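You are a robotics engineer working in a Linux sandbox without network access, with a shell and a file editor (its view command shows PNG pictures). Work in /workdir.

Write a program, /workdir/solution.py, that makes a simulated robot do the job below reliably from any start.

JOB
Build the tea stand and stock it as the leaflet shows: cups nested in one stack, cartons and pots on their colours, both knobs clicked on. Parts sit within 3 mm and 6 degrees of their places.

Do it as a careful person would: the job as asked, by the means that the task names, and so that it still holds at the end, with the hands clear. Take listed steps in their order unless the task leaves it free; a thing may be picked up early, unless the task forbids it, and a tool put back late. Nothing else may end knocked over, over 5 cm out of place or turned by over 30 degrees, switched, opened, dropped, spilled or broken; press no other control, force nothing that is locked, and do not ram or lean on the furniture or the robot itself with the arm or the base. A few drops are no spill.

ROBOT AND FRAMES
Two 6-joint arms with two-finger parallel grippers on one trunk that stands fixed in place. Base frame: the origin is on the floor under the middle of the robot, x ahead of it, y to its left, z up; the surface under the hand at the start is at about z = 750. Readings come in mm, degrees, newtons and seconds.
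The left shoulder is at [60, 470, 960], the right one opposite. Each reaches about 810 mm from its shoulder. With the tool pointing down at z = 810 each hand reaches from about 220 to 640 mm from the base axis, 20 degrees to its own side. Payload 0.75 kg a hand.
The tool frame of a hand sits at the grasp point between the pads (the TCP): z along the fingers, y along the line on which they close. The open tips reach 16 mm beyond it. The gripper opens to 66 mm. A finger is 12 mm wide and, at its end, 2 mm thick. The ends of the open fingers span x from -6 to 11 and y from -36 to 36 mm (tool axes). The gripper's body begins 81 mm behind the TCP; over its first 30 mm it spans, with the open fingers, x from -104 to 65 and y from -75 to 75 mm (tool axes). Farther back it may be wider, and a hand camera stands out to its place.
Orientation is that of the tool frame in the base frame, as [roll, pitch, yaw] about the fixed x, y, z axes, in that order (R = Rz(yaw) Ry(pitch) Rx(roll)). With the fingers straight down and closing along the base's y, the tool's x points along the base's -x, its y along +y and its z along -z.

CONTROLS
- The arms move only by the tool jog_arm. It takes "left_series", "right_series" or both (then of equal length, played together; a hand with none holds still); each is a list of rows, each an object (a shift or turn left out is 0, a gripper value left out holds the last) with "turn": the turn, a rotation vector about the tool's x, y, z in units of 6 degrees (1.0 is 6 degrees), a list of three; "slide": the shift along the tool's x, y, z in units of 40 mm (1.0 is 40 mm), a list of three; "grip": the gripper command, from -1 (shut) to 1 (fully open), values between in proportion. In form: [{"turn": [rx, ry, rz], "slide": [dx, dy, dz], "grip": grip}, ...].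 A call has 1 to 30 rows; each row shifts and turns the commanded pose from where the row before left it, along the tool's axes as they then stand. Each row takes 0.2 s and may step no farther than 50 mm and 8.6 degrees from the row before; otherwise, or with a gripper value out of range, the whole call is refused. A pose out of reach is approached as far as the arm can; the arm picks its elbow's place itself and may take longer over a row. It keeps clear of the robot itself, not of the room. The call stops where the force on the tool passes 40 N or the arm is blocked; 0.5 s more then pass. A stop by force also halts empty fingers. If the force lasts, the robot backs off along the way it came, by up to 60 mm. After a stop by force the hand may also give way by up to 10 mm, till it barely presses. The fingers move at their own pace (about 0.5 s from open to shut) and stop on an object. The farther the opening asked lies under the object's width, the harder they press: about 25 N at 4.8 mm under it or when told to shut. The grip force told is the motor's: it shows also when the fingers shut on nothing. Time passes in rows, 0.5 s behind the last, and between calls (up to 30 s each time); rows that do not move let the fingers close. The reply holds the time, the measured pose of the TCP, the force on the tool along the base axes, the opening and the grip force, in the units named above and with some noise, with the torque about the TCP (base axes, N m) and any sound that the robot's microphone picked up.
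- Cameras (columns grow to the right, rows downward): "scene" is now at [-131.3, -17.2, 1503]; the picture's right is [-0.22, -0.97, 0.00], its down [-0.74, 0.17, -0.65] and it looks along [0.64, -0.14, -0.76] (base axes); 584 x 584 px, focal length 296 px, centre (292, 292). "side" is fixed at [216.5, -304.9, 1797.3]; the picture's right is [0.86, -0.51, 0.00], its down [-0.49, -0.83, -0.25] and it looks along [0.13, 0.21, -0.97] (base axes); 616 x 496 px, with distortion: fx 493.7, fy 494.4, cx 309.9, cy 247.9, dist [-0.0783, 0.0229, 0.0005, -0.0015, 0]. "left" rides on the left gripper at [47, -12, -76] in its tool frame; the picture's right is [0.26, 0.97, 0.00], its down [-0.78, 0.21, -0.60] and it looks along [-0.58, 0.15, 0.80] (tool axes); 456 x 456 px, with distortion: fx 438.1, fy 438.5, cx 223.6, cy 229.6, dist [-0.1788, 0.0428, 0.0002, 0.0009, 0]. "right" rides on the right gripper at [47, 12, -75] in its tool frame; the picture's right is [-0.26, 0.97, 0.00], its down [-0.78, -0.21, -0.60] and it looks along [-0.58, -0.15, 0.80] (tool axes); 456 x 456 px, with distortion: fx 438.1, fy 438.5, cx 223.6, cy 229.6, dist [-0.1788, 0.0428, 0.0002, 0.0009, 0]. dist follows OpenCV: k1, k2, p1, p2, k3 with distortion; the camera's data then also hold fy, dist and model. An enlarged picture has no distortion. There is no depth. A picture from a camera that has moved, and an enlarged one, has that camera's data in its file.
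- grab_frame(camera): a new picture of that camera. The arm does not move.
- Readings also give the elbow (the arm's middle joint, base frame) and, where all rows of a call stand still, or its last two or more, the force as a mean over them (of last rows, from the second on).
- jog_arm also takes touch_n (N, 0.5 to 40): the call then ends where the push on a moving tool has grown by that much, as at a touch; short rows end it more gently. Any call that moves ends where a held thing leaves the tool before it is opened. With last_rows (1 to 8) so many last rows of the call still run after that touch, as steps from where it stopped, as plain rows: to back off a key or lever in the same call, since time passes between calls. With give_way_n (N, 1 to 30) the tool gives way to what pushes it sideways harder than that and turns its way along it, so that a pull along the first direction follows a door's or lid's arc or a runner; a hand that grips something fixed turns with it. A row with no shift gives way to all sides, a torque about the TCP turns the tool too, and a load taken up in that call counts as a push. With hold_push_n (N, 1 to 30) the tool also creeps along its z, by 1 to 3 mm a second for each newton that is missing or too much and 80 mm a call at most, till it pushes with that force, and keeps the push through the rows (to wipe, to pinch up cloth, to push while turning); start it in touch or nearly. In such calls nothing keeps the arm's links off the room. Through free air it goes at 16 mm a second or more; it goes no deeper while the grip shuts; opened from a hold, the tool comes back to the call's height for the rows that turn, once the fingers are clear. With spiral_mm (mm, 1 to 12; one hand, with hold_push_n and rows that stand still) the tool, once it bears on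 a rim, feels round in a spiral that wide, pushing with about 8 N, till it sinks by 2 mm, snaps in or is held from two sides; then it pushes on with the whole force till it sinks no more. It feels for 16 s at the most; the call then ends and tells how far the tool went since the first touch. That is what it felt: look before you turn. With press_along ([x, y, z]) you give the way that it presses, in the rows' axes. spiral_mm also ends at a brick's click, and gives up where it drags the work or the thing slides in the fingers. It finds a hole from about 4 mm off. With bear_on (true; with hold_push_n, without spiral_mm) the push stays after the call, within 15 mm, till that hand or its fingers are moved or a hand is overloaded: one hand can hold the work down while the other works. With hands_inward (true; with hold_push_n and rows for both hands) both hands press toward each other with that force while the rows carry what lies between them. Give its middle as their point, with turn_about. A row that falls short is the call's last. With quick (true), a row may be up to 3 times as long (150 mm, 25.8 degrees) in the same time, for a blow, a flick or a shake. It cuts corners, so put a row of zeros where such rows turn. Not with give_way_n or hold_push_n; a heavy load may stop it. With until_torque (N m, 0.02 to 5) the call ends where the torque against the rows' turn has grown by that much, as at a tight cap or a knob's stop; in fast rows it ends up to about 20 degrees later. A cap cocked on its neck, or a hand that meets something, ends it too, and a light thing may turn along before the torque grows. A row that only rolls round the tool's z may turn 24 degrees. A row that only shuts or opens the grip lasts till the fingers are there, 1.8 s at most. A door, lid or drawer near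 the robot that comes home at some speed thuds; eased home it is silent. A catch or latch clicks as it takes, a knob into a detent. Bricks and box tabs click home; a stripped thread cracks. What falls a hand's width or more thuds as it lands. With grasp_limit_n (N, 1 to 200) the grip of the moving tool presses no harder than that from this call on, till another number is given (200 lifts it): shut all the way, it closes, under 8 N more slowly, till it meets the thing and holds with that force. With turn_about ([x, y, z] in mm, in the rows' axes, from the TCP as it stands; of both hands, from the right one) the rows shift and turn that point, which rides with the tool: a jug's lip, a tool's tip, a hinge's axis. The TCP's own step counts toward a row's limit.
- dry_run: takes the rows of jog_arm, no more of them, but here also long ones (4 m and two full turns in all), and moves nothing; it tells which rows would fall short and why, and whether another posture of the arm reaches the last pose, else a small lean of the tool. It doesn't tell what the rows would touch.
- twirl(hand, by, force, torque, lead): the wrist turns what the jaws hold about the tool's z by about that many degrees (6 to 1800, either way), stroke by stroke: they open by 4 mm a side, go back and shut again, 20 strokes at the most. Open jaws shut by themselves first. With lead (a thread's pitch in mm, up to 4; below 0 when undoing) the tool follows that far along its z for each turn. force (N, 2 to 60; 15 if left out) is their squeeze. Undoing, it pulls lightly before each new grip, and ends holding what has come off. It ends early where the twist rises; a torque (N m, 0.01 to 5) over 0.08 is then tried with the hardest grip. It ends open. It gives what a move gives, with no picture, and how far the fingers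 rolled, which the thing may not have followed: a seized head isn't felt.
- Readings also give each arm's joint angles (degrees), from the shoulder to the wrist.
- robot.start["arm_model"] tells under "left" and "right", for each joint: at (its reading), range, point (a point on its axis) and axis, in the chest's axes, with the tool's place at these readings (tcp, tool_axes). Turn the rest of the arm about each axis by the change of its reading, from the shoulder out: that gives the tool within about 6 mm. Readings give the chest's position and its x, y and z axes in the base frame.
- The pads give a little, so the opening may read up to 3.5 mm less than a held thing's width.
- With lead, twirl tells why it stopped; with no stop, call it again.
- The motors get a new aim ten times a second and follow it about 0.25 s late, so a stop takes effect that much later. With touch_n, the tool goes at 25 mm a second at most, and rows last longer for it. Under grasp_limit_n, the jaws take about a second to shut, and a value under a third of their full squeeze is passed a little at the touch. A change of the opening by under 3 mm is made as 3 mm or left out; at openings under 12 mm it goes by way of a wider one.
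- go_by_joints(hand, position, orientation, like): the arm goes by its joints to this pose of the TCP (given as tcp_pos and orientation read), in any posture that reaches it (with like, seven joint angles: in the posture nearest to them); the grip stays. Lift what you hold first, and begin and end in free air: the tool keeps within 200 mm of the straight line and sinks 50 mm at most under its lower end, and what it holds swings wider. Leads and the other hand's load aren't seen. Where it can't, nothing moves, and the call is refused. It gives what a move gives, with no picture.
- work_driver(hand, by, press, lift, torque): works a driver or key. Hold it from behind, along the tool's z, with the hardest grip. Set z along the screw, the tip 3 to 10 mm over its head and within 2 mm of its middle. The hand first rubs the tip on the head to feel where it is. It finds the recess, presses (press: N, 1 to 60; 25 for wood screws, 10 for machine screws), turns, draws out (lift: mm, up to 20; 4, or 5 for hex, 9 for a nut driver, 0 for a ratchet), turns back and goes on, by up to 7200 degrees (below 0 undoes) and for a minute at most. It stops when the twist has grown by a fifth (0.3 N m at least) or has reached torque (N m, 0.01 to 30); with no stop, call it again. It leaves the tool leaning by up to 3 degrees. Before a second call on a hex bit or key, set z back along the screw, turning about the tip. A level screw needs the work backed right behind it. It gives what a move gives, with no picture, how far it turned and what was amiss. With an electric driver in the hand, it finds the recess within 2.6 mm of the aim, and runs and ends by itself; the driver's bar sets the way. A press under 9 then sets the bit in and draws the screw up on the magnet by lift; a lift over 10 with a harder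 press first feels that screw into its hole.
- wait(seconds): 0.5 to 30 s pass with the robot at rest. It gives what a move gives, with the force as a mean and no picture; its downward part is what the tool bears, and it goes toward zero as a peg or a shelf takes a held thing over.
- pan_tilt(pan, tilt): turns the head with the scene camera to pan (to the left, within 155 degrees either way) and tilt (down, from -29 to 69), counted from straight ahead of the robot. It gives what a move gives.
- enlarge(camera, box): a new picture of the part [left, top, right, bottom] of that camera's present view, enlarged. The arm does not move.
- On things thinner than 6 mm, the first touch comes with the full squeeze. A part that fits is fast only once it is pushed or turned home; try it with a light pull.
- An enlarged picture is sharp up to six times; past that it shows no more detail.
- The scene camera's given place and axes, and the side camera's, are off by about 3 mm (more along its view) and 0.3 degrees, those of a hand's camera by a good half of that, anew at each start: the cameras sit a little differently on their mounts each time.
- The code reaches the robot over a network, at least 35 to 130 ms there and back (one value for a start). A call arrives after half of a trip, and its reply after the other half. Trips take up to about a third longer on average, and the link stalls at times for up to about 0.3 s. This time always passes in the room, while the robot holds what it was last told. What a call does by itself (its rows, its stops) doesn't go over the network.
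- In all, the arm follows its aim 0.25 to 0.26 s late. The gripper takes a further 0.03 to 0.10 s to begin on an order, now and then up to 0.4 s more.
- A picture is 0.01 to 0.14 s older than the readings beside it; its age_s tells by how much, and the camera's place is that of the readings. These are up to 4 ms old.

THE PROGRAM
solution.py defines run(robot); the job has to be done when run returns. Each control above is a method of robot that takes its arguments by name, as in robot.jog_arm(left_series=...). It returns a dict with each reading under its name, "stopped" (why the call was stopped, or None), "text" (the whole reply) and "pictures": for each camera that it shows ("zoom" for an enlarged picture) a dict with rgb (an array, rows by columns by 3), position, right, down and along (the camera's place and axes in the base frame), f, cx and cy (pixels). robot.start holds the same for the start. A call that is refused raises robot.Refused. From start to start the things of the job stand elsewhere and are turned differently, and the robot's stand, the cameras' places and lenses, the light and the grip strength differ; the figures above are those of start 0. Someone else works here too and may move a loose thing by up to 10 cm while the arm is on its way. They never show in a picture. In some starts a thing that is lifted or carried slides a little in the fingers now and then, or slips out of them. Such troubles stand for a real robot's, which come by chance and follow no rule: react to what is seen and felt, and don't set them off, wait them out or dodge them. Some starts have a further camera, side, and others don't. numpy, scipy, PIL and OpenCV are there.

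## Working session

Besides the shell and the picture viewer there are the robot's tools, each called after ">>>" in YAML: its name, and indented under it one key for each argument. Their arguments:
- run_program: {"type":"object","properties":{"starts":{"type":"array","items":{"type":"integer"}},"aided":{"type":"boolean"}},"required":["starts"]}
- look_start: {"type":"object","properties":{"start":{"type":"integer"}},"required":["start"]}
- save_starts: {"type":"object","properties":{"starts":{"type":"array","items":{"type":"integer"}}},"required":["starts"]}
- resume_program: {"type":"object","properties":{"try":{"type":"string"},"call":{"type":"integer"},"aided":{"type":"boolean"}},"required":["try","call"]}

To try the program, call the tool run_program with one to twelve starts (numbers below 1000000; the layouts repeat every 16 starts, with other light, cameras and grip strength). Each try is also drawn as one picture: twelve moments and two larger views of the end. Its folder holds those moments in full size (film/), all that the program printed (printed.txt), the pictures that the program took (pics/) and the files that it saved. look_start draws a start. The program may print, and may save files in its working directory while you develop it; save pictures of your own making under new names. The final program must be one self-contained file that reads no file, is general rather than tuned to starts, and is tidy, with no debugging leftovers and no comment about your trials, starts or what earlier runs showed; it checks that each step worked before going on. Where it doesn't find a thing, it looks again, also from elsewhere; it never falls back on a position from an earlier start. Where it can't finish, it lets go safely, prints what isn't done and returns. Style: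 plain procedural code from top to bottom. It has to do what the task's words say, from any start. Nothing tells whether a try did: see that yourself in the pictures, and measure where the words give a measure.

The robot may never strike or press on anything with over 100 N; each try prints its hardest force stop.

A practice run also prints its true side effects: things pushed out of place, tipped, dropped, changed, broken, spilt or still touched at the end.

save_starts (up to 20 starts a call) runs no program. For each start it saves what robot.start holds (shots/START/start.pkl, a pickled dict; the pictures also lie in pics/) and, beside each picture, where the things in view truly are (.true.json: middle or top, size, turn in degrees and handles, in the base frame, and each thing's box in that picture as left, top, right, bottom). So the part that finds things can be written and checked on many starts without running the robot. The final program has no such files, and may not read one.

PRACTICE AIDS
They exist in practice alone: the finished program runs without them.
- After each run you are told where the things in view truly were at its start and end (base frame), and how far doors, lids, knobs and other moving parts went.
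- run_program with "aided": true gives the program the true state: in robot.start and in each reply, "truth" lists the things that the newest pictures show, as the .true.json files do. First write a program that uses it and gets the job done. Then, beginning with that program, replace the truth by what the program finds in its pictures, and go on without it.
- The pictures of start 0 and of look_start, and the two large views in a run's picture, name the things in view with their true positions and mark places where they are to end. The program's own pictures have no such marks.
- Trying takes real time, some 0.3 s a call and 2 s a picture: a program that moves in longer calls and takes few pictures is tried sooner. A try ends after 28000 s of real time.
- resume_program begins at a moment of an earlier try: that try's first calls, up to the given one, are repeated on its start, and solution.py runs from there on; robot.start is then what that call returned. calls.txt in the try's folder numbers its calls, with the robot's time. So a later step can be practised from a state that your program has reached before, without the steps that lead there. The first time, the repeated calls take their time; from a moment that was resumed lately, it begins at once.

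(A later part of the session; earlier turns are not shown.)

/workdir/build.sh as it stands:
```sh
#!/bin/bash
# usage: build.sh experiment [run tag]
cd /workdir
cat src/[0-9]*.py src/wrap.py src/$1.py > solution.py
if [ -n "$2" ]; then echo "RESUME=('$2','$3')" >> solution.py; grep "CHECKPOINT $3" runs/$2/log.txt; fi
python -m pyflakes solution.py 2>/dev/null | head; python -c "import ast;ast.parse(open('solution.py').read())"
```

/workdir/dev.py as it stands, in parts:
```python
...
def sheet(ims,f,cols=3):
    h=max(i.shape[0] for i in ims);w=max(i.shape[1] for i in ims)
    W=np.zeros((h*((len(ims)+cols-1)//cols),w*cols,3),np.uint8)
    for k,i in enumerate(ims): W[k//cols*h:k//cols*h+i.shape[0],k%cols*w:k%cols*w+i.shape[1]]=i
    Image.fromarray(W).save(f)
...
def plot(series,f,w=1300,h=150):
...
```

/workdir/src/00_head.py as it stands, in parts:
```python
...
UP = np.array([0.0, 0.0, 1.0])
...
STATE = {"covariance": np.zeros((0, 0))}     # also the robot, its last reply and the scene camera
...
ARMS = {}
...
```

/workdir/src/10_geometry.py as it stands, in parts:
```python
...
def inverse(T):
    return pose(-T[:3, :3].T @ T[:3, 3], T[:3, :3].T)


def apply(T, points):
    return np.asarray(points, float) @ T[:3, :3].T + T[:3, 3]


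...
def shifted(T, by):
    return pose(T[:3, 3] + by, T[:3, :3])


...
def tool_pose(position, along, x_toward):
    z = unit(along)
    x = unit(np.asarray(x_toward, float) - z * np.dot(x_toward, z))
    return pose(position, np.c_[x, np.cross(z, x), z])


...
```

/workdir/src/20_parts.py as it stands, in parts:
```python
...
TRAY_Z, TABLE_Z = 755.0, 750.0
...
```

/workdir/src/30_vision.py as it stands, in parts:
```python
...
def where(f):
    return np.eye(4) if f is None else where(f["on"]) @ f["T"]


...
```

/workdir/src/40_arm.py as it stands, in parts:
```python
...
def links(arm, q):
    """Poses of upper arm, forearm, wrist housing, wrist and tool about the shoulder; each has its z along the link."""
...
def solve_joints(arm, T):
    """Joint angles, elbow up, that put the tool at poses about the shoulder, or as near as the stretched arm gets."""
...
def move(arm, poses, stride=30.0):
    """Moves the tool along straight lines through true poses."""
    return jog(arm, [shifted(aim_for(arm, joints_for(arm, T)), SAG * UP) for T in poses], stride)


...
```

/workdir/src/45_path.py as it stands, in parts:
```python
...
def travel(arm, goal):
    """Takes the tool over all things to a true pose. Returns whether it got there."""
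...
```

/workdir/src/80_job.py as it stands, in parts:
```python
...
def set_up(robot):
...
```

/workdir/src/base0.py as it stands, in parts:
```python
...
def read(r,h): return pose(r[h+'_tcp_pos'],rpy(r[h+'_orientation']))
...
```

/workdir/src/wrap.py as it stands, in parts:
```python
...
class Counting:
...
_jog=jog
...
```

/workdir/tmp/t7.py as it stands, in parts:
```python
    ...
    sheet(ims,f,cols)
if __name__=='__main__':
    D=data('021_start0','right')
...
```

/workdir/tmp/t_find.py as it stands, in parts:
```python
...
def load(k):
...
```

View /workdir/runs/021_start0/film.png

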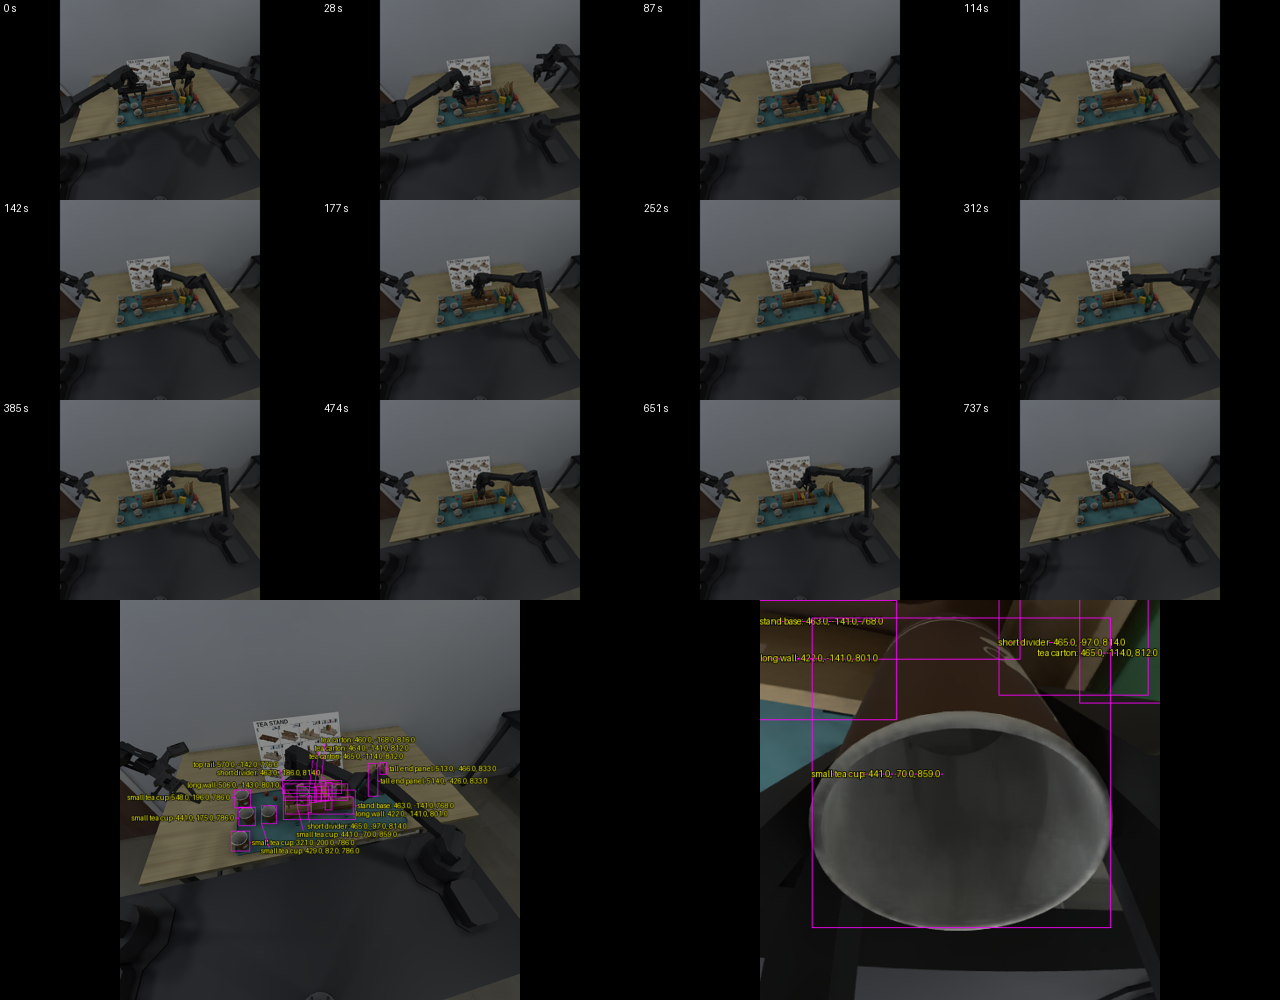

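```bash
cd /workdir; ls runs/*/pics | grep zoom | head -3; ls runs/001_start0/pics runs/002*/pics 2>/dev/null | head -40; grep -v "    jog" runs/021_start0/log.txt | cut -c1-220 | head -120
```

```text
003_zoom.json
003_zoom.png
004_zoom.json
runs/002_start0/pics:
000_left.json
000_left.png
000_right.json
000_right.png
000_scene.json
000_scene.png
000_side.json
000_side.png
002_scene.json
002_scene.png
003_zoom.json
003_zoom.png
004_zoom.json
004_zoom.png
005_zoom.json
005_zoom.png
006_zoom.json
006_zoom.png
007_zoom.json
007_zoom.png
008_zoom.json
008_zoom.png
009_zoom.json
009_zoom.png
010_zoom.json
010_zoom.png
011_zoom.json
011_zoom.png
012_zoom.json
012_zoom.png
[7 t12 c3] look 1 s0.91 s0.89 s0.86  base [-3.2 -1.1  0.   0.  -0.  -0.3] 
[9 t22 c6] look 2 l0.97 corr 2.0 
[12 t27 c7] look 3 l0.94 corr 1.3 
[15 t32 c8] look 4 l0.95 corr 0.6 
[18 t38 c9] look 5 l0.92 corr 0.6 
[20 t41 c10] look 6 r0.96 corr 1.9 base [-0.7  1.7 -0.   0.  -0.   0.1] 
[23 t47 c11] look 7 r0.93 corr 2.9 POOR [('first divider', (0.41), 22)]
[25 t53 c12] look 8 r0.94 corr 1.4 
[28 t60 c13] look 9 r0.92 corr 1.8 
[31 t60 c14] look 10 s0.96 s0.94 s0.90  
[31 t60 c31] SEARCH missing []
[32 t79 c31] CHECKPOINT 00
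[32 t79 c31] PLAN wall near wall right cost 0.0 at [ 0.  0. 42.] w6 along [ 0.01 -0.   -1.  ]
[37 t87 c34] look 11 s0.94 l0.90 r0.98 corr 1.0 
[45 t93 c35] look 12 s0.92 l0.90 r0.98 corr 0.3 
[51 t100 c35] PICK near wall True 5.1
[58 t110 c39] look 13 s0.96 l0.91 r0.89 corr 2.8 slip [-0.9  0.6  0.5  0.9  0.2  0.6] 0.86[191, 45, 47] at [ 2.33  2.13 40.95  0.53 -0.08  0.99] 
[69 t122 c39]   lower 12.0 True [-0.65 -1.35  9.86 -0.51 -0.1  -0.35]
[72 t122 c41] look 14 s0.95 l0.90 r0.83 corr 0.4 slip [ 0.5 -0.2  1.  -0.1 -0.  -0. ] 0.85[214, 100, 40] at [-2.02 -1.44  9.22 -0.62  0.02 -0.36] 
[75 t127 c41]   lower 5.5 False [-0.61 -1.13  9.38 -0.72 -0.1  -0.45]
[78 t127 c44] look 15 s0.95 l0.89 r0.87 corr 0.2 slip [-0.4  0.5 -1.2  0.4  0.   0.1] 0.89[166, 81, 54] at [-2.31 -1.24  7.96 -0.38 -0.   -0.44] 
[86 t136 c44]   FEEL False [-0.28 -0.81  7.92 -0.88 -0.11 -0.89]
[86 t136 c44]  ENTER False [-0.28 -0.81  7.92 -0.88 -0.11 -0.89]
[91 t138 c47] look 16 s0.95 l0.92 r0.90 corr 0.3 slip [ 0.7 -0.2  0.1 -0.3 -0.9 -0.3] 0.84[84, 65, 52] at [-0.3   9.75 35.    1.03  0.58 -0.9 ] 
[97 t146 c47]   lower 12.0 False [-0.83 -1.18 21.8  -0.56 -0.31  0.05]
[100 t146 c50] look 17 s0.96 l0.91 r0.88 corr 0.4 slip [-0.1 -0.1 -0.1 -0.1  0.1  0.1] 0.83[93, 63, 51] at [-2.46 -1.4  21.12 -0.71 -0.29  0.23] 
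[110 t157 c50]   lower 5.5 True [ 1.17  0.18  5.73 -0.95 -0.39  0.21]
[110 t157 c50]  ENTER True [ 1.17  0.18  5.73 -0.95 -0.39  0.21]
[114 t160 c50]   lower 0.0 True [ 1.98 -0.43  0.27 -1.04 -0.49  0.2 ]
[114 t160 c50]   release [ 1.98 -0.43  0.27 -1.04 -0.49  0.2 ]
[118 t164 c50] SEAT True
[121 t164 c53] look 18 s0.95 l0.90 r0.90 corr 0.9 
[121 t164 c53] SITS near wall True [-0.26 -0.94  0.03 -1.01 -0.02  0.02]
[121 t164 c53] FILL 0 wall True
[122 t168 c53] CHECKPOINT 01
[122 t168 c53] PLAN wall far wall right cost 0.2 at [ 0.  0. 42.] w6 along [ 0.01 -0.   -1.  ]
[129 t180 c56] look 19 s0.94 l0.90 r0.89 corr 1.5 
[138 t187 c58] look 20 s0.94 l0.91 r0.98 corr 0.4 
[144 t194 c58] PICK far wall True 5.1
[150 t203 c61] look 21 s0.94 l0.85 r0.90 corr 1.5 slip [-0.9  1.   0.3  1.4  0.2  0.6] 0.90[181, 51, 55] at [ 0.08  1.53 43.58  1.33  0.06  0.93] 
[158 t212 c61]   lower 12.0 True [-0.21  0.62 10.63 -0.31 -0.14 -0.38]
[161 t212 c63] look 22 s0.93 l0.86 r0.90 corr 0.4 slip [ 0.2  0.   0.1  0.1 -0.1  0.1] 0.90[168, 73, 55] at [-1.51  0.31 10.59 -0.17 -0.14 -0.29] 
[166 t217 c63]   lower 5.5 True [ 0.64 -0.05  4.96 -0.19 -0.04 -0.22]
[166 t217 c63]  ENTER True [ 0.64 -0.05  4.96 -0.19 -0.04 -0.22]
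[169 t220 c63]   lower 0.0 True [ 2.1  -0.46  0.01 -0.39 -0.34 -0.22]
[169 t220 c63]   release [ 2.1  -0.46  0.01 -0.39 -0.34 -0.22]
[171 t222 c63] SEAT True
[174 t222 c65] look 23 s0.92 l0.84 r0.91 corr 0.4 POOR [('white pot', (0.21), 19)]
[174 t222 c65] SITS far wall True [ 0.38 -1.38 -0.01 -1.16 -0.03  0.03]
[174 t222 c65] FILL 1 wall True
[175 t226 c65] CHECKPOINT 02
[175 t226 c66] PLAN divider first divider right cost 1.7 at [-45.   0.  57.] w6 along [ 0.26 -0.01 -0.97]
[182 t234 c68] look 24 s0.85 l0.91 r0.87 corr 1.3 
[190 t240 c70] look 25 s0.86 l0.93 r0.84 corr 0.4 
[196 t247 c70] PICK first divider True 4.9
[202 t253 c74] look 26 s0.92 l0.86 r0.90 corr 0.7 slip [ 1.1 -0.3  0.6 -0.3 -0.5 -0.2] 0.85[6, 90, 31] at [ 1.44 -0.35 78.8  -0.16 -0.58  0.01] POOR [('white pot', (0.44), 16)]
[211 t263 c74]   lower 48.5 True [ 0.16  0.52 48.68 -0.07 -0.   -0.27]
[214 t263 c76] look 27 s0.92 l0.84 r0.85 corr 0.3 slip [ 0.1 -0.3 -0.1 -0.2 -0.  -0. ] 0.82[6, 88, 26] at [-0.28 -0.13 48.4  -0.28 -0.04 -0.27] 
[219 t269 c76]   lower 42.0 True [ 0.25 -0.34 40.97 -0.12 -0.13 -0.32]
[225 t273 c76]   lower 26 True [-0.34 -0.77 24.39 -0.22 -0.03 -0.46]
[228 t273 c78] look 28 s0.94 l0.79 r0.88 corr 0.2 slip [-0.1 -0.1  0.1 -0.1  0.1  0. ] 0.83[0, 82, 26] at [-0.98 -0.78 24.35 -0.39  0.05 -0.47] 
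[231 t278 c78]   lower 19.5 True [-1.   -1.46 17.32 -0.86  0.32 -0.39]
[231 t278 c78]  ENTER True [-1.   -1.46 17.32 -0.86  0.32 -0.39]
[235 t281 c78]   lower 0.0 True [ 1.6   0.22  0.06 -0.74  0.03 -0.49]
[235 t281 c78]   release [ 1.6   0.22  0.06 -0.74  0.03 -0.49]
[237 t283 c78] SEAT True
[240 t283 c80] look 29 s0.91 l0.81 r0.86 corr 0.2 
[240 t283 c80] SITS first divider False [ 0.43 -0.2  -3.44 -0.67  0.2  -0.1 ]
[240 t283 c80] FILL 2 divider False
[241 t286 c80] CHECKPOINT 03
[241 t286 c80] PLAN divider second divider right cost 2.8 at [-45.   0.  57.] w6 along [ 0.38 -0.01 -0.92]
[248 t294 c83] look 30 s0.87 l0.93 r0.92 corr 0.6 
[256 t300 c84] look 31 s0.88 l0.93 r0.80 corr 0.2 
[262 t307 c84] PICK second divider True 4.9
[268 t312 c87] look 32 s0.93 l0.87 r0.90 corr 0.6 slip [ 0.6 -0.1  0.7 -0.2 -0.5 -0.1] 0.90[4, 104, 22] at [ 0.87 -3.08 81.11 -0.07 -0.67 -0.34] POOR [('white pot', (0.44), 18)]
[277 t322 c87]   lower 48.5 True [-0.45  0.71 47.84  0.74 -0.51  0.82]
[280 t322 c89] look 33 s0.96 l0.86 r0.92 corr 0.4 slip [-0.  -0.1  0.  -0.1  0.1 -0. ] 0.86[3, 104, 23] at [-1.1   0.4  47.72  0.58 -0.4   0.8 ] POOR [('white pot', (0.45), 20)]
[283 t326 c89]   lower 42.0 True [ 0.66 -1.08 42.13  0.4  -0.2   0.54]
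[288 t330 c89]   lower 26 True [ 0.49  0.37 26.36  0.52 -0.37  0.46]
[291 t330 c91] look 34 s0.96 l0.81 r0.89 corr 0.2 slip [-0.2 -0.1  0.1 -0.1 -0.   0. ] 0.79[0, 73, 20] at [-0.28  0.51 26.07  0.41 -0.39  0.52] 
[296 t336 c91]   lower 19.5 True [ 0.62  0.39 19.37  0.53 -0.39  0.4 ]
[296 t336 c91]  ENTER True [ 0.62  0.39 19.37  0.53 -0.39  0.4 ]
[300 t339 c91]   lower 0.0 True [ 0.84  0.5  -0.12  0.55 -0.46  0.38]
[300 t339 c91]   release [ 0.84  0.5  -0.12  0.55 -0.46  0.38]
[302 t341 c92] SEAT True
[305 t341 c94] look 35 s0.95 l0.82 r0.90 corr 0.4 
[305 t341 c94] SITS second divider False [ 0.31 -0.86 -3.64 -0.18  0.3   0.25]
[305 t341 c94] FILL 3 divider False
[306 t345 c94] CHECKPOINT 04
[306 t345 c94] PLAN green green carton right cost 1.6 at [ 0.  0. 69.] w56 along [-0.01 -0.5  -0.86]
[313 t354 c95] look 36 s0.82 l0.89 r0.90 corr 1.1 
[322 t359 c96] look 37 s0.79 l0.85 r0.89 corr 0.3 
[328 t366 c96] PICK green carton True 55.0
[335 t378 c98] look 38 s0.92 l0.76 r0.90 corr 1.5 slip [ 0.2  0.6  0.1  0.  -0.2 -0.1] 0.62[30, 33, 87] at [ -5.01   0.51 110.45   0.12   0.02  -0.56] 
[341 t384 c98]   lower 76.22716495167413 True [ 0.75 -0.29 75.79 -0.03  0.13  0.64]
[349 t391 c98]   lower 12.0 True [-0.88  1.12 11.5   0.11  0.18 -0.04]
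[352 t391 c99] look 39 s0.89 l0.81 r0.77 corr 0.9 slip [ 0.3  0.6 -0.   0.4 -0.2 -0. ] 0.78[18, 67, 79] at [-0.56  2.97 11.15  0.5   0.02 -0.09] 
[356 t396 c99]   lower 5.5 False [ 1.8  -2.16  7.42  0.32 -0.43  0.45]
[359 t396 c101] look 40 s0.90 l0.79 r0.78 corr 0.3 slip [ 0.8  0.7  0.4  0.5 -0.7  0.2] 0.82[22, 66, 77] at [ 1.99  0.51  7.34  0.88 -1.    0.61] 
[365 t402 c101]   FEEL True [ 1.46  0.06  3.72  0.93 -1.39  0.54]
[365 t402 c101]   lower 5.5 True [ 1.46  0.06  3.72  0.93 -1.39  0.54]
[365 t402 c101]  ENTER True [ 1.46  0.06  3.72  0.93 -1.39  0.54]
[367 t404 c101]   lower 0.0 True [ 0.41  0.21  0.38  1.03 -1.2   0.84]
[367 t404 c101]   release [ 0.41  0.21  0.38  1.03 -1.2   0.84]
[369 t406 c101] SEAT True
[372 t406 c103] look 41 s0.91 l0.81 r0.85 corr 0.2 
[372 t406 c103] SITS green carton True [-0.11  0.32 -0.29  0.07 -0.13  0.97]
[372 t406 c103] FILL 4 green True
[373 t409 c103] CHECKPOINT 05
[373 t409 c103] PLAN red red carton right cost 0.9 at [ 0.  0. 69.] w56 along [ 0.    0.13 -0.99]
[380 t416 c104] look 42 s0.87 l0.88 r0.82 corr 1.1 
[388 t421 c105] look 43 s0.86 l0.85 r0.73 corr 0.3 
[394 t428 c105] PICK red carton True 55.0
[400 t435 c107] look 44 s0.90 l0.81 r0.82 corr 1.1 slip [ 0.8  0.   0.9 -0.8 -0.4 -0.9] 0.52[5, 62, 75] at [  3.22   1.8  114.26  -0.53  -0.45  -1.11] 
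[406 t441 c107]   lower 79.79698091168734 False [ 1.33  0.22 81.03  0.63 -0.56 -0.16]
[414 t448 c107]   lower 12.0 True [ 0.87 -0.76 12.01  0.77 -0.87 -0.71]
[417 t448 c109] look 45 s0.89 l0.81 r0.85 corr 0.7 slip [-0.2  1.  -0.3  0.3  0.   0. ] 0.65[14, 49, 87] at [ 0.79 -1.12 11.54  1.11 -0.89 -0.64] 
[422 t453 c109]   lower 5.5 False [ 0.95  2.39  6.88  1.51 -1.12 -0.48]
[425 t453 c111] look 46 s0.90 l0.82 r0.88 corr 0.2 slip [-1.  -1.1  0.4 -0.2  0.8  0.3] 0.71[16, 65, 72] at [ 0.58 -0.3   7.05  1.22 -0.33 -0.1 ] 
[433 t462 c111]   FEEL False [ 0.03 -1.22  5.82  1.18 -0.29 -0.23]
```

```bash
cd /workdir; python - <<'E'
import glob,cv2,numpy as np
fs=sorted(glob.glob('runs/002_start0/pics/*zoom.png'))+sorted(glob.glob('runs/001_start0/pics/*zoom.png'))
print(len(fs))
ims=[cv2.resize(cv2.imread(f),(260,260)) for f in fs[:30]]
for f,i in zip(fs,ims): cv2.putText(i,f[5:8]+f[-13:-9],(5,15),0,.5,(0,255,255),1)
while len(ims)%6: ims.append(ims[0]*0)
cv2.imwrite('tmp/a.png',np.vstack([np.hstack(ims[i:i+6]) for i in range(0,len(ims),6)]))
E
```

```text
10
```

View /workdir/tmp/a.png

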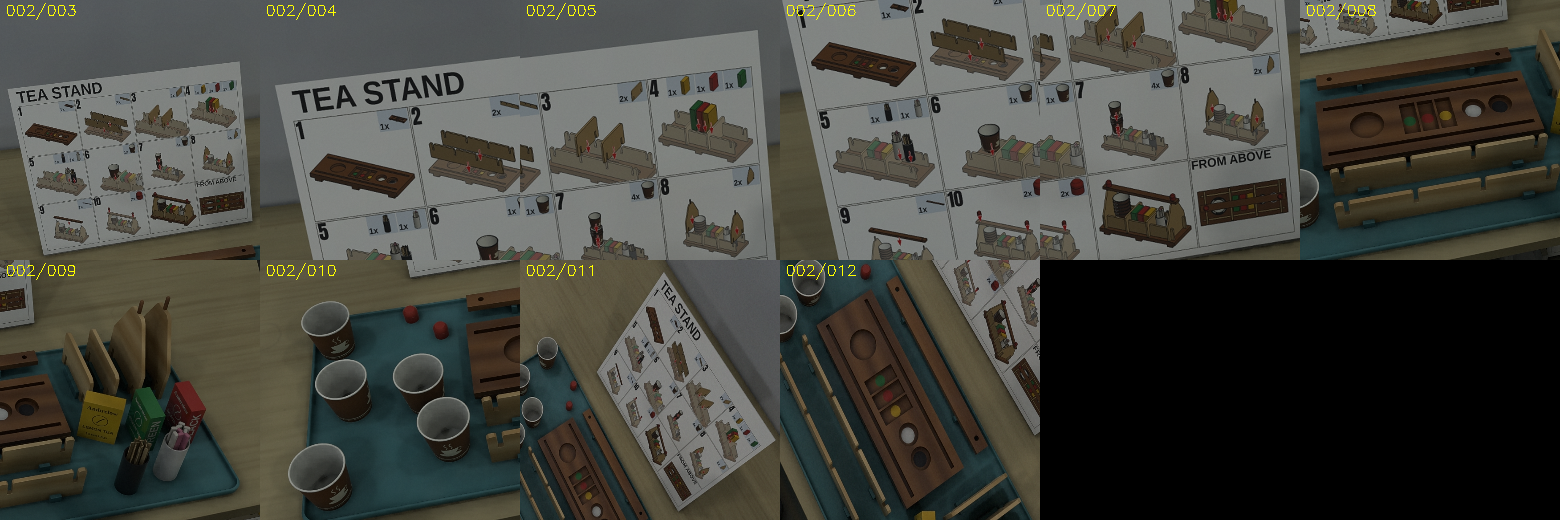

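```bash
cd /workdir; cat src/e12.py; cat tmp/t11.py; sed -n '/PLAN green/,/PLAN red/p' runs/021_start0/log.txt | cut -c1-170
```

```text
RESUME=None
BAND=np.array([0.26,0.65,0.5,0.17,0.14,0.27])
P={}
def inch(arm,point,shift,spin=np.zeros(3)):
    tool=where(arm['tool']); R=turn(spin)@tool[:3,:3]
    goal=pose(apply(tool,point)+shift-R@point,R)
    want=joints_for(arm,goal)-joints_for(arm,tool)
    lag=np.clip(arm['lag']+want/P['soft'],-1,1) if P['soft'] else np.where(abs(want)>.015,np.sign(want),arm['lag'])
    if P['soft']: lag=np.where(want*lag<0,0,lag)
    q=solve_joints(arm,inverse(arm['shoulder'])@arm['aim'])+want+P['band']*BAND*(lag-arm['lag'])
    arm['lag']=lag
    aim=arm['shoulder']@links(arm,q)[-1]
    aims=[aim]
    if P['ex'] and norm(aim[:3,3]-arm['aim'][:3,3])<2.4: aims=[shifted(aim,3*UP),aim]
    if P['ex']==2: aims=[shifted(aim,2.5*UP),aim]
    return _jog(arm,aims,12)
def run(robot):
    robot=Counting(robot); set_up(robot); STATE['floor']=TRAY_Z+160; out=[]
    for arm in ARMS.values(): travel(arm,tool_pose((300,arm['side']*520,1080),-UP,(-1,0,0)))
    arm=ARMS['right']; s=-1; rnd=np.random.default_rng(int(robot.start['right_tcp_pos'][0]*10)); pt=np.array([0,0,65.])
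    for ps in (dict(band=0,ex=1,soft=0,g=.7),dict(band=.6,ex=1,soft=0,g=.7),dict(band=.85,ex=1,soft=0,g=.6),dict(band=.85,ex=1,soft=.05,g=.6),dict(band=.85,ex=0,soft=.05,g=.6),dict(band=.85,ex=2,soft=.05,g=.6)):
      P.update(ps)
      for p,z in (((400,s*250,1000),(0,0,-1)),((460,s*140,1000),(.2,-s*.2,-1)),((520,s*60,1000),(.4,-s*.4,-1))):
        T=tool_pose(p,z,(0,s,0)); travel(arm,shifted(T,50*UP)); q=arm['q']; move(arm,[T]); arm['lag']=np.sign(arm['q']-q)
        target=apply(T,pt); rec=[]
        def go(dz,tag):
            tool=where(arm['tool']); e=target-apply(tool,pt); sp=turn_vector(T[:3,:3]@tool[:3,:3].T)
            sp=np.sign(sp)*np.maximum(abs(sp)-.15,0)*.6
            inch(arm,pt,np.r_[P['g']*e[:2],dz],sp); t2=where(arm['tool'])
            rad=unit((T[:3,3]-arm['shoulder'][:3,3])*(1,1,0)); e=apply(t2,pt)-target
            rec.append((tag,e@rad,e@np.cross(UP,rad),apply(t2,pt)[2]-apply(tool,pt)[2],dz,norm(turn_vector(T[:3,:3]@t2[:3,:3].T))))
        for dz in (8,5,4,3,2.5): go(-dz,'a')
        for rep in range(2):
            target=target+np.r_[rnd.normal(size=2)*.8,0]
            for dz in (0,0,0): go(dz,'h')
            for dz in (1.5,2.5): go(-dz,'d')
            go(3,'u')
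        out.append((dict(P),p,rec))
    pickle.dump(out,open('servo.pkl','wb'))
exec(open('/workdir/dev.py').read())
acc={}
for d in sorted(glob.glob('runs/%s_*'%sys.argv[1])):
    for P,p,rec in pickle.load(open(d+'/servo.pkl','rb')):
        acc.setdefault(str(P),[]).append([r[1:] for r in rec]); tags=[r[0] for r in rec]
f=lambda v:' '.join('%4.1f'%x for x in v)
print('     '+'    '.join(tags))
for k,v in acc.items():
    v=np.array(v); print(k)
    print('rad',f(np.sqrt((v[...,0]**2).mean(0)))); print('tan',f(np.sqrt((v[...,1]**2).mean(0)))); print('dz ',f(v[...,2].mean(0))); print('ang',f(v[...,4].mean(0)))
[306 t345 c94] PLAN green green carton right cost 1.6 at [ 0.  0. 69.] w56 along [-0.01 -0.5  -0.86]
[308 t347 c94]     jog r 2 d [-0.8 -2.4 26.7] mv [-1.3 -1.9 24.2] off [-1.6 -2.1 -8.7] w 65.8  
[309 t353 c94]     jog r 12 d [ -24.8 -209.2    3.3] mv [ -21.4 -203.1    8.2] off [ 1.7  4.3 -0.7] w 65.8  
[310 t354 c94]     jog r 2 d [ -0.2  -0.3 -40.3] mv [ -2.1  -1.  -33.6] off [-0.1  3.4  6. ] w 65.8  
[313 t354 c95] look 36 s0.82 l0.89 r0.90 corr 1.1 
[314 t355 c95]     jog r 1 d [ 1.  -2.1  0.1] mv [-0.3 -2.2 -2.2] off [-3.5  2.4  3.2] w 65.8  
[315 t356 c95]     jog r 1 d [  1.3   0.1 -15.3] mv [  3.4   1.7 -14.3] off [-1.3  3.9  4.2] w 65.8  
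[316 t357 c95]     jog r 1 d [-2.6 -1.5 -8.1] mv [-1.5 -0.8 -7.5] off [-0.1  4.5  4.8] w 65.8  
[317 t358 c95]     jog r 1 d [ 0.5  0.1 -4.3] mv [ 0.3  0.  -4. ] off [-0.3  4.4  5.1] w 65.8  
[318 t358 c95]     jog r 1 d [-0.5 -0.3 -3. ] mv [ 1.2  0.5 -2.6] off [1.4 5.2 5.5] w 65.8  
[319 t359 c95]     jog r 1 d [-1.4 -0.8 -2.4] mv [-0.7 -0.5 -2. ] off [2.1 5.5 5.9] w 65.8  
[322 t359 c96] look 37 s0.79 l0.85 r0.89 corr 0.3 
[323 t361 c96]     jog r 1 d [ 0.5  0.1 -9.6] mv [ 2.8  1.2 -9.9] off [2.4 5.8 5.3] w 65.8  
[324 t362 c96]     jog r 1 d [-2.3 -1.1 -4.6] mv [-0.5 -0.4 -4.2] off [4.1 6.5 5.7] w 65.8  
[325 t362 c96]     jog r 1 d [-0.4 -0.1 -3. ] mv [-1.  -0.5 -3.1] off [3.6 6.1 5.6] w 65.8  
[326 t363 c96]     jog r 1 d [ 0.3  0.1 -2.2] mv [-0.5 -0.2 -2.1] off [2.8 5.8 5.8] w 65.8  
[328 t366 c96]     jog r 1 d [-0.6  0.5 40.7] mv [-6.9 -4.3 32.2] off [-3.5  0.5 -3.5] w 55.0  
[328 t366 c96] PICK green carton True 55.0
[329 t368 c96]     jog r 5 d [ -2.9   1.4 119.2] mv [  1.7   1.8 118.8] off [ 1.   1.6 -4.1] w 55.0  [ 79.14 296.64 133.15  -3.78  -2.57 179.4 ]
[331 t377 c96]     jog r 21 d [ 81.2 284.1  21.6] mv [ 81.4 278.2  30.8] off [ 0.  -3.8  0.3] w 55.0  [ -0.73   4.47 163.43   0.58  -0.14   0.18]
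[332 t378 c96]     jog r 3 d [ -0.9  -0.1 -59.8] mv [  4.1   4.5 -52.9] off [4.7 0.8 7.3] w 55.0  [ -5.24  -0.64 110.58   0.14   0.29  -0.46]
[335 t378 c98] look 38 s0.92 l0.76 r0.90 corr 1.5 slip [ 0.2  0.6  0.1  0.  -0.2 -0.1] 0.62[30, 33, 87] at [ -5.01   0.51 110.45   0.12   0.02  -0.56] 
[336 t380 c98]     jog r 1 d [-4.7  0.4  0. ] mv [-5.1  2.5 -5.5] off [4.9 1.3 1.2] w 55.0  [  0.66  -1.8  104.94   0.21  -0.34   0.04]
[337 t381 c98]     jog r 1 d [  0.8  -1.6 -14.4] mv [-1.4 -0.7 -9.8] off [2.6 2.3 5.9] w 55.0  [ 1.53 -1.45 95.22 -0.08  0.11  0.47]
[338 t382 c98]     jog r 1 d [ 1.1 -0.4 -9.5] mv [ 0.2 -0.1 -9.8] off [1.6 2.6 5.6] w 55.0  [ 1.34 -1.28 85.47 -0.06  0.11  0.46]
[339 t383 c98]     jog r 1 d [ 0.5 -0.4 -4.6] mv [ 0.   0.1 -4. ] off [1.1 3.1 6.3] w 55.0  [ 1.32 -1.35 81.44 -0.05  0.12  0.55]
[340 t383 c98]     jog r 1 d [ 0.6 -0.6 -3. ] mv [ 0.2 -0.4 -2.8] off [0.7 3.3 6.5] w 55.0  [ 1.08 -0.92 78.62 -0.04  0.12  0.55]
[341 t384 c98]     jog r 1 d [ 0.4 -0.2 -2.7] mv [ 0.3 -0.6 -2.8] off [0.7 2.9 6.4] w 55.0  [ 0.75 -0.29 75.79 -0.03  0.13  0.64]
[341 t384 c98]   lower 76.22716495167413 True [ 0.75 -0.29 75.79 -0.03  0.13  0.64]
[342 t385 c98]     jog r 1 d [  0.8  -0.3 -25.5] mv [  0.9  -0.9 -26.8] off [0.5 2.4 5.3] w 55.0  [-0.17  0.7  49.03  0.03  0.15  0.5 ]
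[343 t386 c98]     jog r 1 d [ -0.5   0.8 -14.8] mv [ -0.5  -0.5 -14.6] off [0.4 1.2 5.6] w 55.0  [ 0.31  1.23 34.44  0.06  0.17  0.38]
[344 t387 c98]     jog r 1 d [ 0.4  0.7 -9. ] mv [ 1.2  0.5 -9.2] off [1.1 1.  5.4] w 55.0  [-0.86  0.57 25.2  -0.02  0.17  0.17]
[345 t388 c98]     jog r 1 d [-0.9 -0.1 -5.3] mv [-0.4 -0.2 -5.5] off [1.6 0.9 5.1] w 55.0  [-0.38  0.82 19.66  0.    0.08  0.21]
[346 t389 c98]     jog r 1 d [ 0.1  0.5 -3.1] mv [ 0.1 -0.1 -3.1] off [1.6 0.4 5.1] w 55.0  [-0.51  1.07 16.53  0.11  0.09  0.21]
[347 t389 c98]     jog r 1 d [-0.2  0.6 -1.8] mv [ 0.2  0.2 -1.6] off [2.1 0.  5.3] w 55.0  [-0.83  0.76 14.93  0.01  0.17  0.16]
[348 t390 c98]     jog r 1 d [-0.5  0.2 -1.5] mv [-0.3 -0.2 -1.6] off [ 2.3 -0.3  5.2] w 55.0  [-0.68  0.98 13.33  0.01  0.26  0.01]
[349 t391 c98]     jog r 1 d [-0.2  0.5 -1.5] mv [ 0.3 -0.  -1.8] off [ 2.7 -0.9  4.9] w 55.0  [-0.88  1.12 11.5   0.11  0.18 -0.04]
[349 t391 c98]   lower 12.0 True [-0.88  1.12 11.5   0.11  0.18 -0.04]
[352 t391 c99] look 39 s0.89 l0.81 r0.77 corr 0.9 slip [ 0.3  0.6 -0.   0.4 -0.2 -0. ] 0.78[18, 67, 79] at [-0.56  2.97 11.15  0.5   0.02 -0.09] 
[353 t393 c99]     jog r 1 d [-0.4  2.7 -1.5] mv [-3.5  4.3 -2.8] off [ 0.3 -0.9  3.2] w 55.0  [ 3.27 -1.13  8.32  0.59 -0.15  0.3 ]
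[354 t394 c99]     jog r 1 d [ 3.2 -2.6 -1.5] mv [ 0.3 -0.  -0.3] off [-2.6  1.6  4.4] w 55.0  [ 3.17 -1.23  8.02  0.5  -0.34  0.2 ]
[355 t395 c99]     jog r 1 d [ 1.2 -0.6 -1.5] mv [ 1.3  0.6 -0.7] off [-2.5  2.8  5.2] w 55.1  [ 2.1  -1.95  7.32  0.42 -0.51  0.3 ]
[356 t396 c99]     jog r 1 d [ 0.3 -1.1 -1.5] mv [0.2 0.1 0.1] off [-2.6  4.   6.8] w 55.0  [ 1.8  -2.16  7.42  0.32 -0.43  0.45]
[356 t396 c99]   lower 5.5 False [ 1.8  -2.16  7.42  0.32 -0.43  0.45]
[359 t396 c101] look 40 s0.90 l0.79 r0.78 corr 0.3 slip [ 0.8  0.7  0.4  0.5 -0.7  0.2] 0.82[22, 66, 77] at [ 1.99  0.51  7.34  0.88 -1.    0.61] 
[360 t398 c101]     jog r 1 d [1.1 0.3 0. ] mv [-0.4  1.9  0.5] off [-3.5  3.8  6.9] w 55.0  [ 2.52 -1.66  7.88  0.7  -1.05  0.54]
[361 t399 c101]     jog r 1 d [ 0.4 -0.3  0. ] mv [ 0.1 -0.  -0. ] off [-3.8  4.1  6.9] w 55.0  [ 2.41 -1.65  7.88  0.7  -1.05  0.54]
[362 t400 c101]     jog r 1 d [ 0.9 -0.6  0. ] mv [ 0.2 -0.  -0. ] off [-4.5  4.7  6.9] w 55.0  [ 2.31 -1.65  7.88  0.7  -1.14  0.49]
[363 t401 c101]     jog r 1 d [ 0.9 -0.6  0. ] mv [ 0.4 -0.2 -0.5] off [-5.   5.1  6.4] w 55.0  [ 1.89 -1.55  7.38  0.61 -1.15  0.49]
[364 t401 c101]     jog r 1 d [ 0.4 -0.3  0. ] mv [ 0.2 -0.  -0. ] off [-5.2  5.5  6.4] w 55.0  [ 1.69 -1.55  7.38  0.61 -1.15  0.49]
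[365 t402 c101]     jog r 1 d [ 0.8 -0.8  0. ] mv [ 0.5 -1.2 -3.6] off [-5.5  5.   2.8] w 55.0  [ 1.46  0.06  3.72  0.93 -1.39  0.54]
[365 t402 c101]   FEEL True [ 1.46  0.06  3.72  0.93 -1.39  0.54]
[365 t402 c101]   lower 5.5 True [ 1.46  0.06  3.72  0.93 -1.39  0.54]
[365 t402 c101]  ENTER True [ 1.46  0.06  3.72  0.93 -1.39  0.54]
[366 t403 c101]     jog r 1 d [ 0.   0.  -2.5] mv [ 0.3 -0.1 -2.1] off [-5.2  4.9  3.2] w 55.0  [ 1.14  0.3   1.59  1.03 -1.38  0.64]
[367 t404 c101]     jog r 1 d [ 0.   0.  -1.9] mv [ 0.5  0.1 -1.2] off [-4.7  5.   3.9] w 55.0  [ 0.41  0.21  0.38  1.03 -1.2   0.84]
[367 t404 c101]   lower 0.0 True [ 0.41  0.21  0.38  1.03 -1.2   0.84]
[367 t404 c101]   release [ 0.41  0.21  0.38  1.03 -1.2   0.84]
[369 t406 c101]     jog r 1 d [ 1.4 -0.9 46. ] mv [-1.9 -2.5 29.4] off [ -5.5   1.2 -13.6] w 66.0  
[369 t406 c101] SEAT True
[372 t406 c103] look 41 s0.91 l0.81 r0.85 corr 0.2 
[372 t406 c103] SITS green carton True [-0.11  0.32 -0.29  0.07 -0.13  0.97]
[372 t406 c103] FILL 4 green True
[373 t409 c103] CHECKPOINT 05
[373 t409 c103] PLAN red red carton right cost 0.9 at [ 0.  0. 69.] w56 along [ 0.    0.13 -0.99]
```

```bash
cd /workdir; cat > tmp/j1.py <<'E'
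exec(open('/workdir/dev.py').read())
def scat(sets,f,w=420,h=330,cols=3):
    ims=[]
    for title,x,y,xr,yr in sets:
        im=np.full((h,w,3),255,np.uint8)
        P=lambda a,b:(int((a+xr)/(2*xr)*w),int(h-(b+yr)/(2*yr)*h))
        cv2.line(im,P(-xr,0),P(xr,0),(180,)*3); cv2.line(im,P(0,-yr),P(0,yr),(180,)*3); cv2.line(im,P(-xr,-xr),P(xr,xr),(200,200,255))
        for a,b in zip(x,y): cv2.circle(im,P(a,b),1,(0,0,0),-1)
        cv2.putText(im,'%s x+-%g y+-%g'%(title,xr,yr),(4,13),0,.45,(200,0,0),1); im[-1]=100; im[:,-1]=100; ims.append(im)
    sheet(ims,f,cols)
if __name__=='__main__':
  M=pickle.load(open('runs/021_start0/moves.pkl','rb')); X=[];Y=[]
  last=None
  for name,a0,a1,rd,q,held,stop,sh,ln in M:
    if name!='right': continue
    arm=dict(lengths=ln); qa=solve_joints(arm,inverse(sh)@a1)
    if last is not None and norm(a1[:3,3]-a0[:3,3])<12: X.append(qa-last); Y.append(q-last)
    last=q
  X=np.array(X);Y=np.array(Y); print(len(X))
  scat([('j%d'%j,X[:,j],Y[:,j],r,r) for j,r in enumerate((1,2.5,2.5,1,1.5,1))],'tmp/a.png')
E
python tmp/j1.py
```

```text
367
```

View /workdir/tmp/a.png

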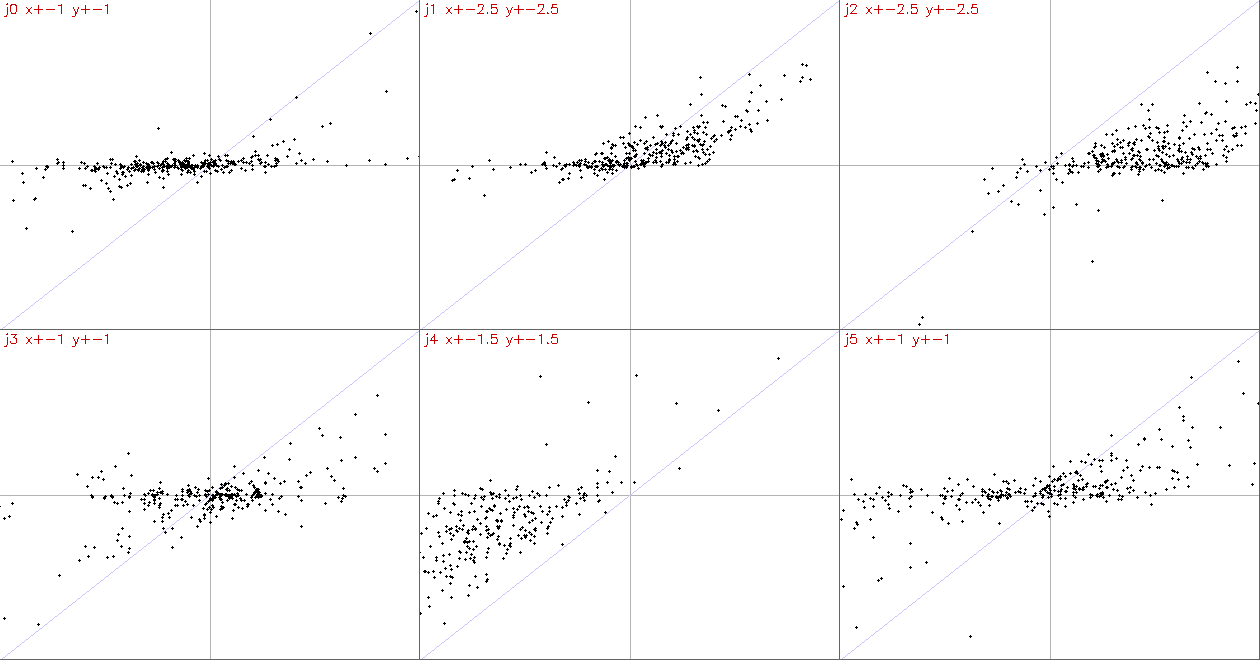

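```bash
cd /workdir; cat > src/e13.py <<'E'
RESUME=None
def inch(arm,dq):
    q=solve_joints(arm,inverse(arm['shoulder'])@arm['aim'])+dq
    aims=[arm['shoulder']@links(arm,a)[-1] for a in (q-(0,.25,0,0,0,0),q)]
    return _jog(arm,aims,12)
def run(robot):
    robot=Counting(robot); set_up(robot); STATE['floor']=TRAY_Z+160; out=[]
    for arm in ARMS.values(): travel(arm,tool_pose((300,arm['side']*520,1080),-UP,(-1,0,0)))
    arm=ARMS['right']; s=-1; pt=np.array([0,0,65.])
    for p,z in (((400,s*250,1000),(0,0,-1)),((520,s*60,1000),(.4,-s*.4,-1))):
        T=tool_pose(p,z,(0,s,0))
        for j,d in ((0,.05),(2,.09),(3,.07),(4,.07),(5,.1)):
            travel(arm,shifted(T,50*UP)); move(arm,[T]); rec=[]
            q0=arm['q'].copy(); a=0
            for sg in [1]*13+[-1]*20+[1]*13:
                dq=np.zeros(6); dq[j]=sg*d; a+=sg*d; inch(arm,dq)
                rec.append((a,arm['q']-q0,apply(where(arm['tool']),pt)))
            out.append((p,j,rec))
    pickle.dump(out,open('servo.pkl','wb'))
E
./build.sh e13
```

```text
(no output)
```

>>> run_program:
  starts: [2]

```text
start 2: the program ran to its end; ended at 540 s after 491 calls; force stops 0; side effects: none; picture: runs/026_start2/film.png
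truly, at the start (base frame, mm): stand base middle [481.0, -142.0, 768.0], turned -90.0 degrees; long wall middle [388.0, -142.0, 783.0], turned -90.0 degrees; long wall middle [335.0, -142.0, 783.0], turned -90.0 degrees; short divider middle [533.0, -347.0, 788.0], turned -90.0 degrees; short divider middle [533.0, -387.0, 788.0], turned -90.0 degrees; tall end panel middle [534.0, -427.0, 833.0], turned -90.0 degrees; tall end panel middle [534.0, -467.0, 833.0], turned -90.0 degrees; top rail middle [584.0, -141.0, 776.0], turned -90.0 degrees; small tea cup middle [319.0, 178.0, 786.0], turned 171.0 degrees; small tea cup middle [450.0, 200.0, 786.0], turned 152.0 degrees; small tea cup middle [542.0, 196.0, 786.0], turned 6.0 degrees; small tea cup middle [345.0, 80.0, 786.0], turned -90.0 degrees; small tea cup middle [440.0, 80.0, 786.0], turned -90.0 degrees; tea carton middle [336.0, -462.0, 794.0], turned 58.0 degrees; tea carton middle [350.0, -526.0, 789.0], turned -91.0 degrees; tea carton middle [411.0, -347.0, 794.0], turned -90.0 degrees
truly, at the end (base frame, mm): stand base middle [481.0, -142.0, 768.0], turned -90.0 degrees; long wall middle [388.0, -142.0, 783.0], turned -90.0 degrees; long wall middle [335.0, -142.0, 783.0], turned -90.0 degrees; short divider middle [533.0, -347.0, 788.0], turned -90.0 degrees; short divider middle [533.0, -387.0, 788.0], turned -90.0 degrees; tall end panel middle [534.0, -427.0, 833.0], turned -90.0 degrees; tall end panel middle [534.0, -467.0, 833.0], turned -90.0 degrees; top rail middle [584.0, -141.0, 776.0], turned -90.0 degrees; small tea cup middle [319.0, 178.0, 786.0], turned 171.0 degrees; small tea cup middle [450.0, 200.0, 786.0], turned 152.0 degrees; small tea cup middle [542.0, 196.0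, 786.0], turned 6.0 degrees; small tea cup middle [345.0, 80.0, 786.0], turned -90.0 degrees; small tea cup middle [440.0, 80.0, 786.0], turned -90.0 degrees; tea carton middle [336.0, -462.0, 794.0], turned 58.0 degrees; tea carton middle [350.0, -526.0, 789.0], turned -91.0 degrees; tea carton middle [411.0, -347.0, 794.0], turned -90.0 degrees
```

```bash
cd /workdir; python - <<'E'
exec(open('/workdir/dev.py').read())
out=pickle.load(open('runs/026_start2/servo.pkl','rb'))
S=[]
for p,j,rec in out:
    a=np.array([r[0] for r in rec]); q=np.array([r[1] for r in rec]); P=np.array([r[2] for r in rec]); P-=P[0]
    u=np.linalg.svd(P-P.mean(0))[2][0]; d=P@u; d*=np.sign(d@(a-a.mean()))
    k=np.ptp(d)/max(np.ptp(q[:,j]),1e-6)
    S.append(('p%d j%d mm/deg %.1f (black aim, red moved; mm)'%(p[0],j,k),np.arange(len(a)),[a*k,d,norm(P-np.outer(P@u,u),axis=1)] if j<5 else [a,q[:,5]]))
plot(S,'tmp/a.png',w=900,h=120)
E
```

```text
(no output)
```

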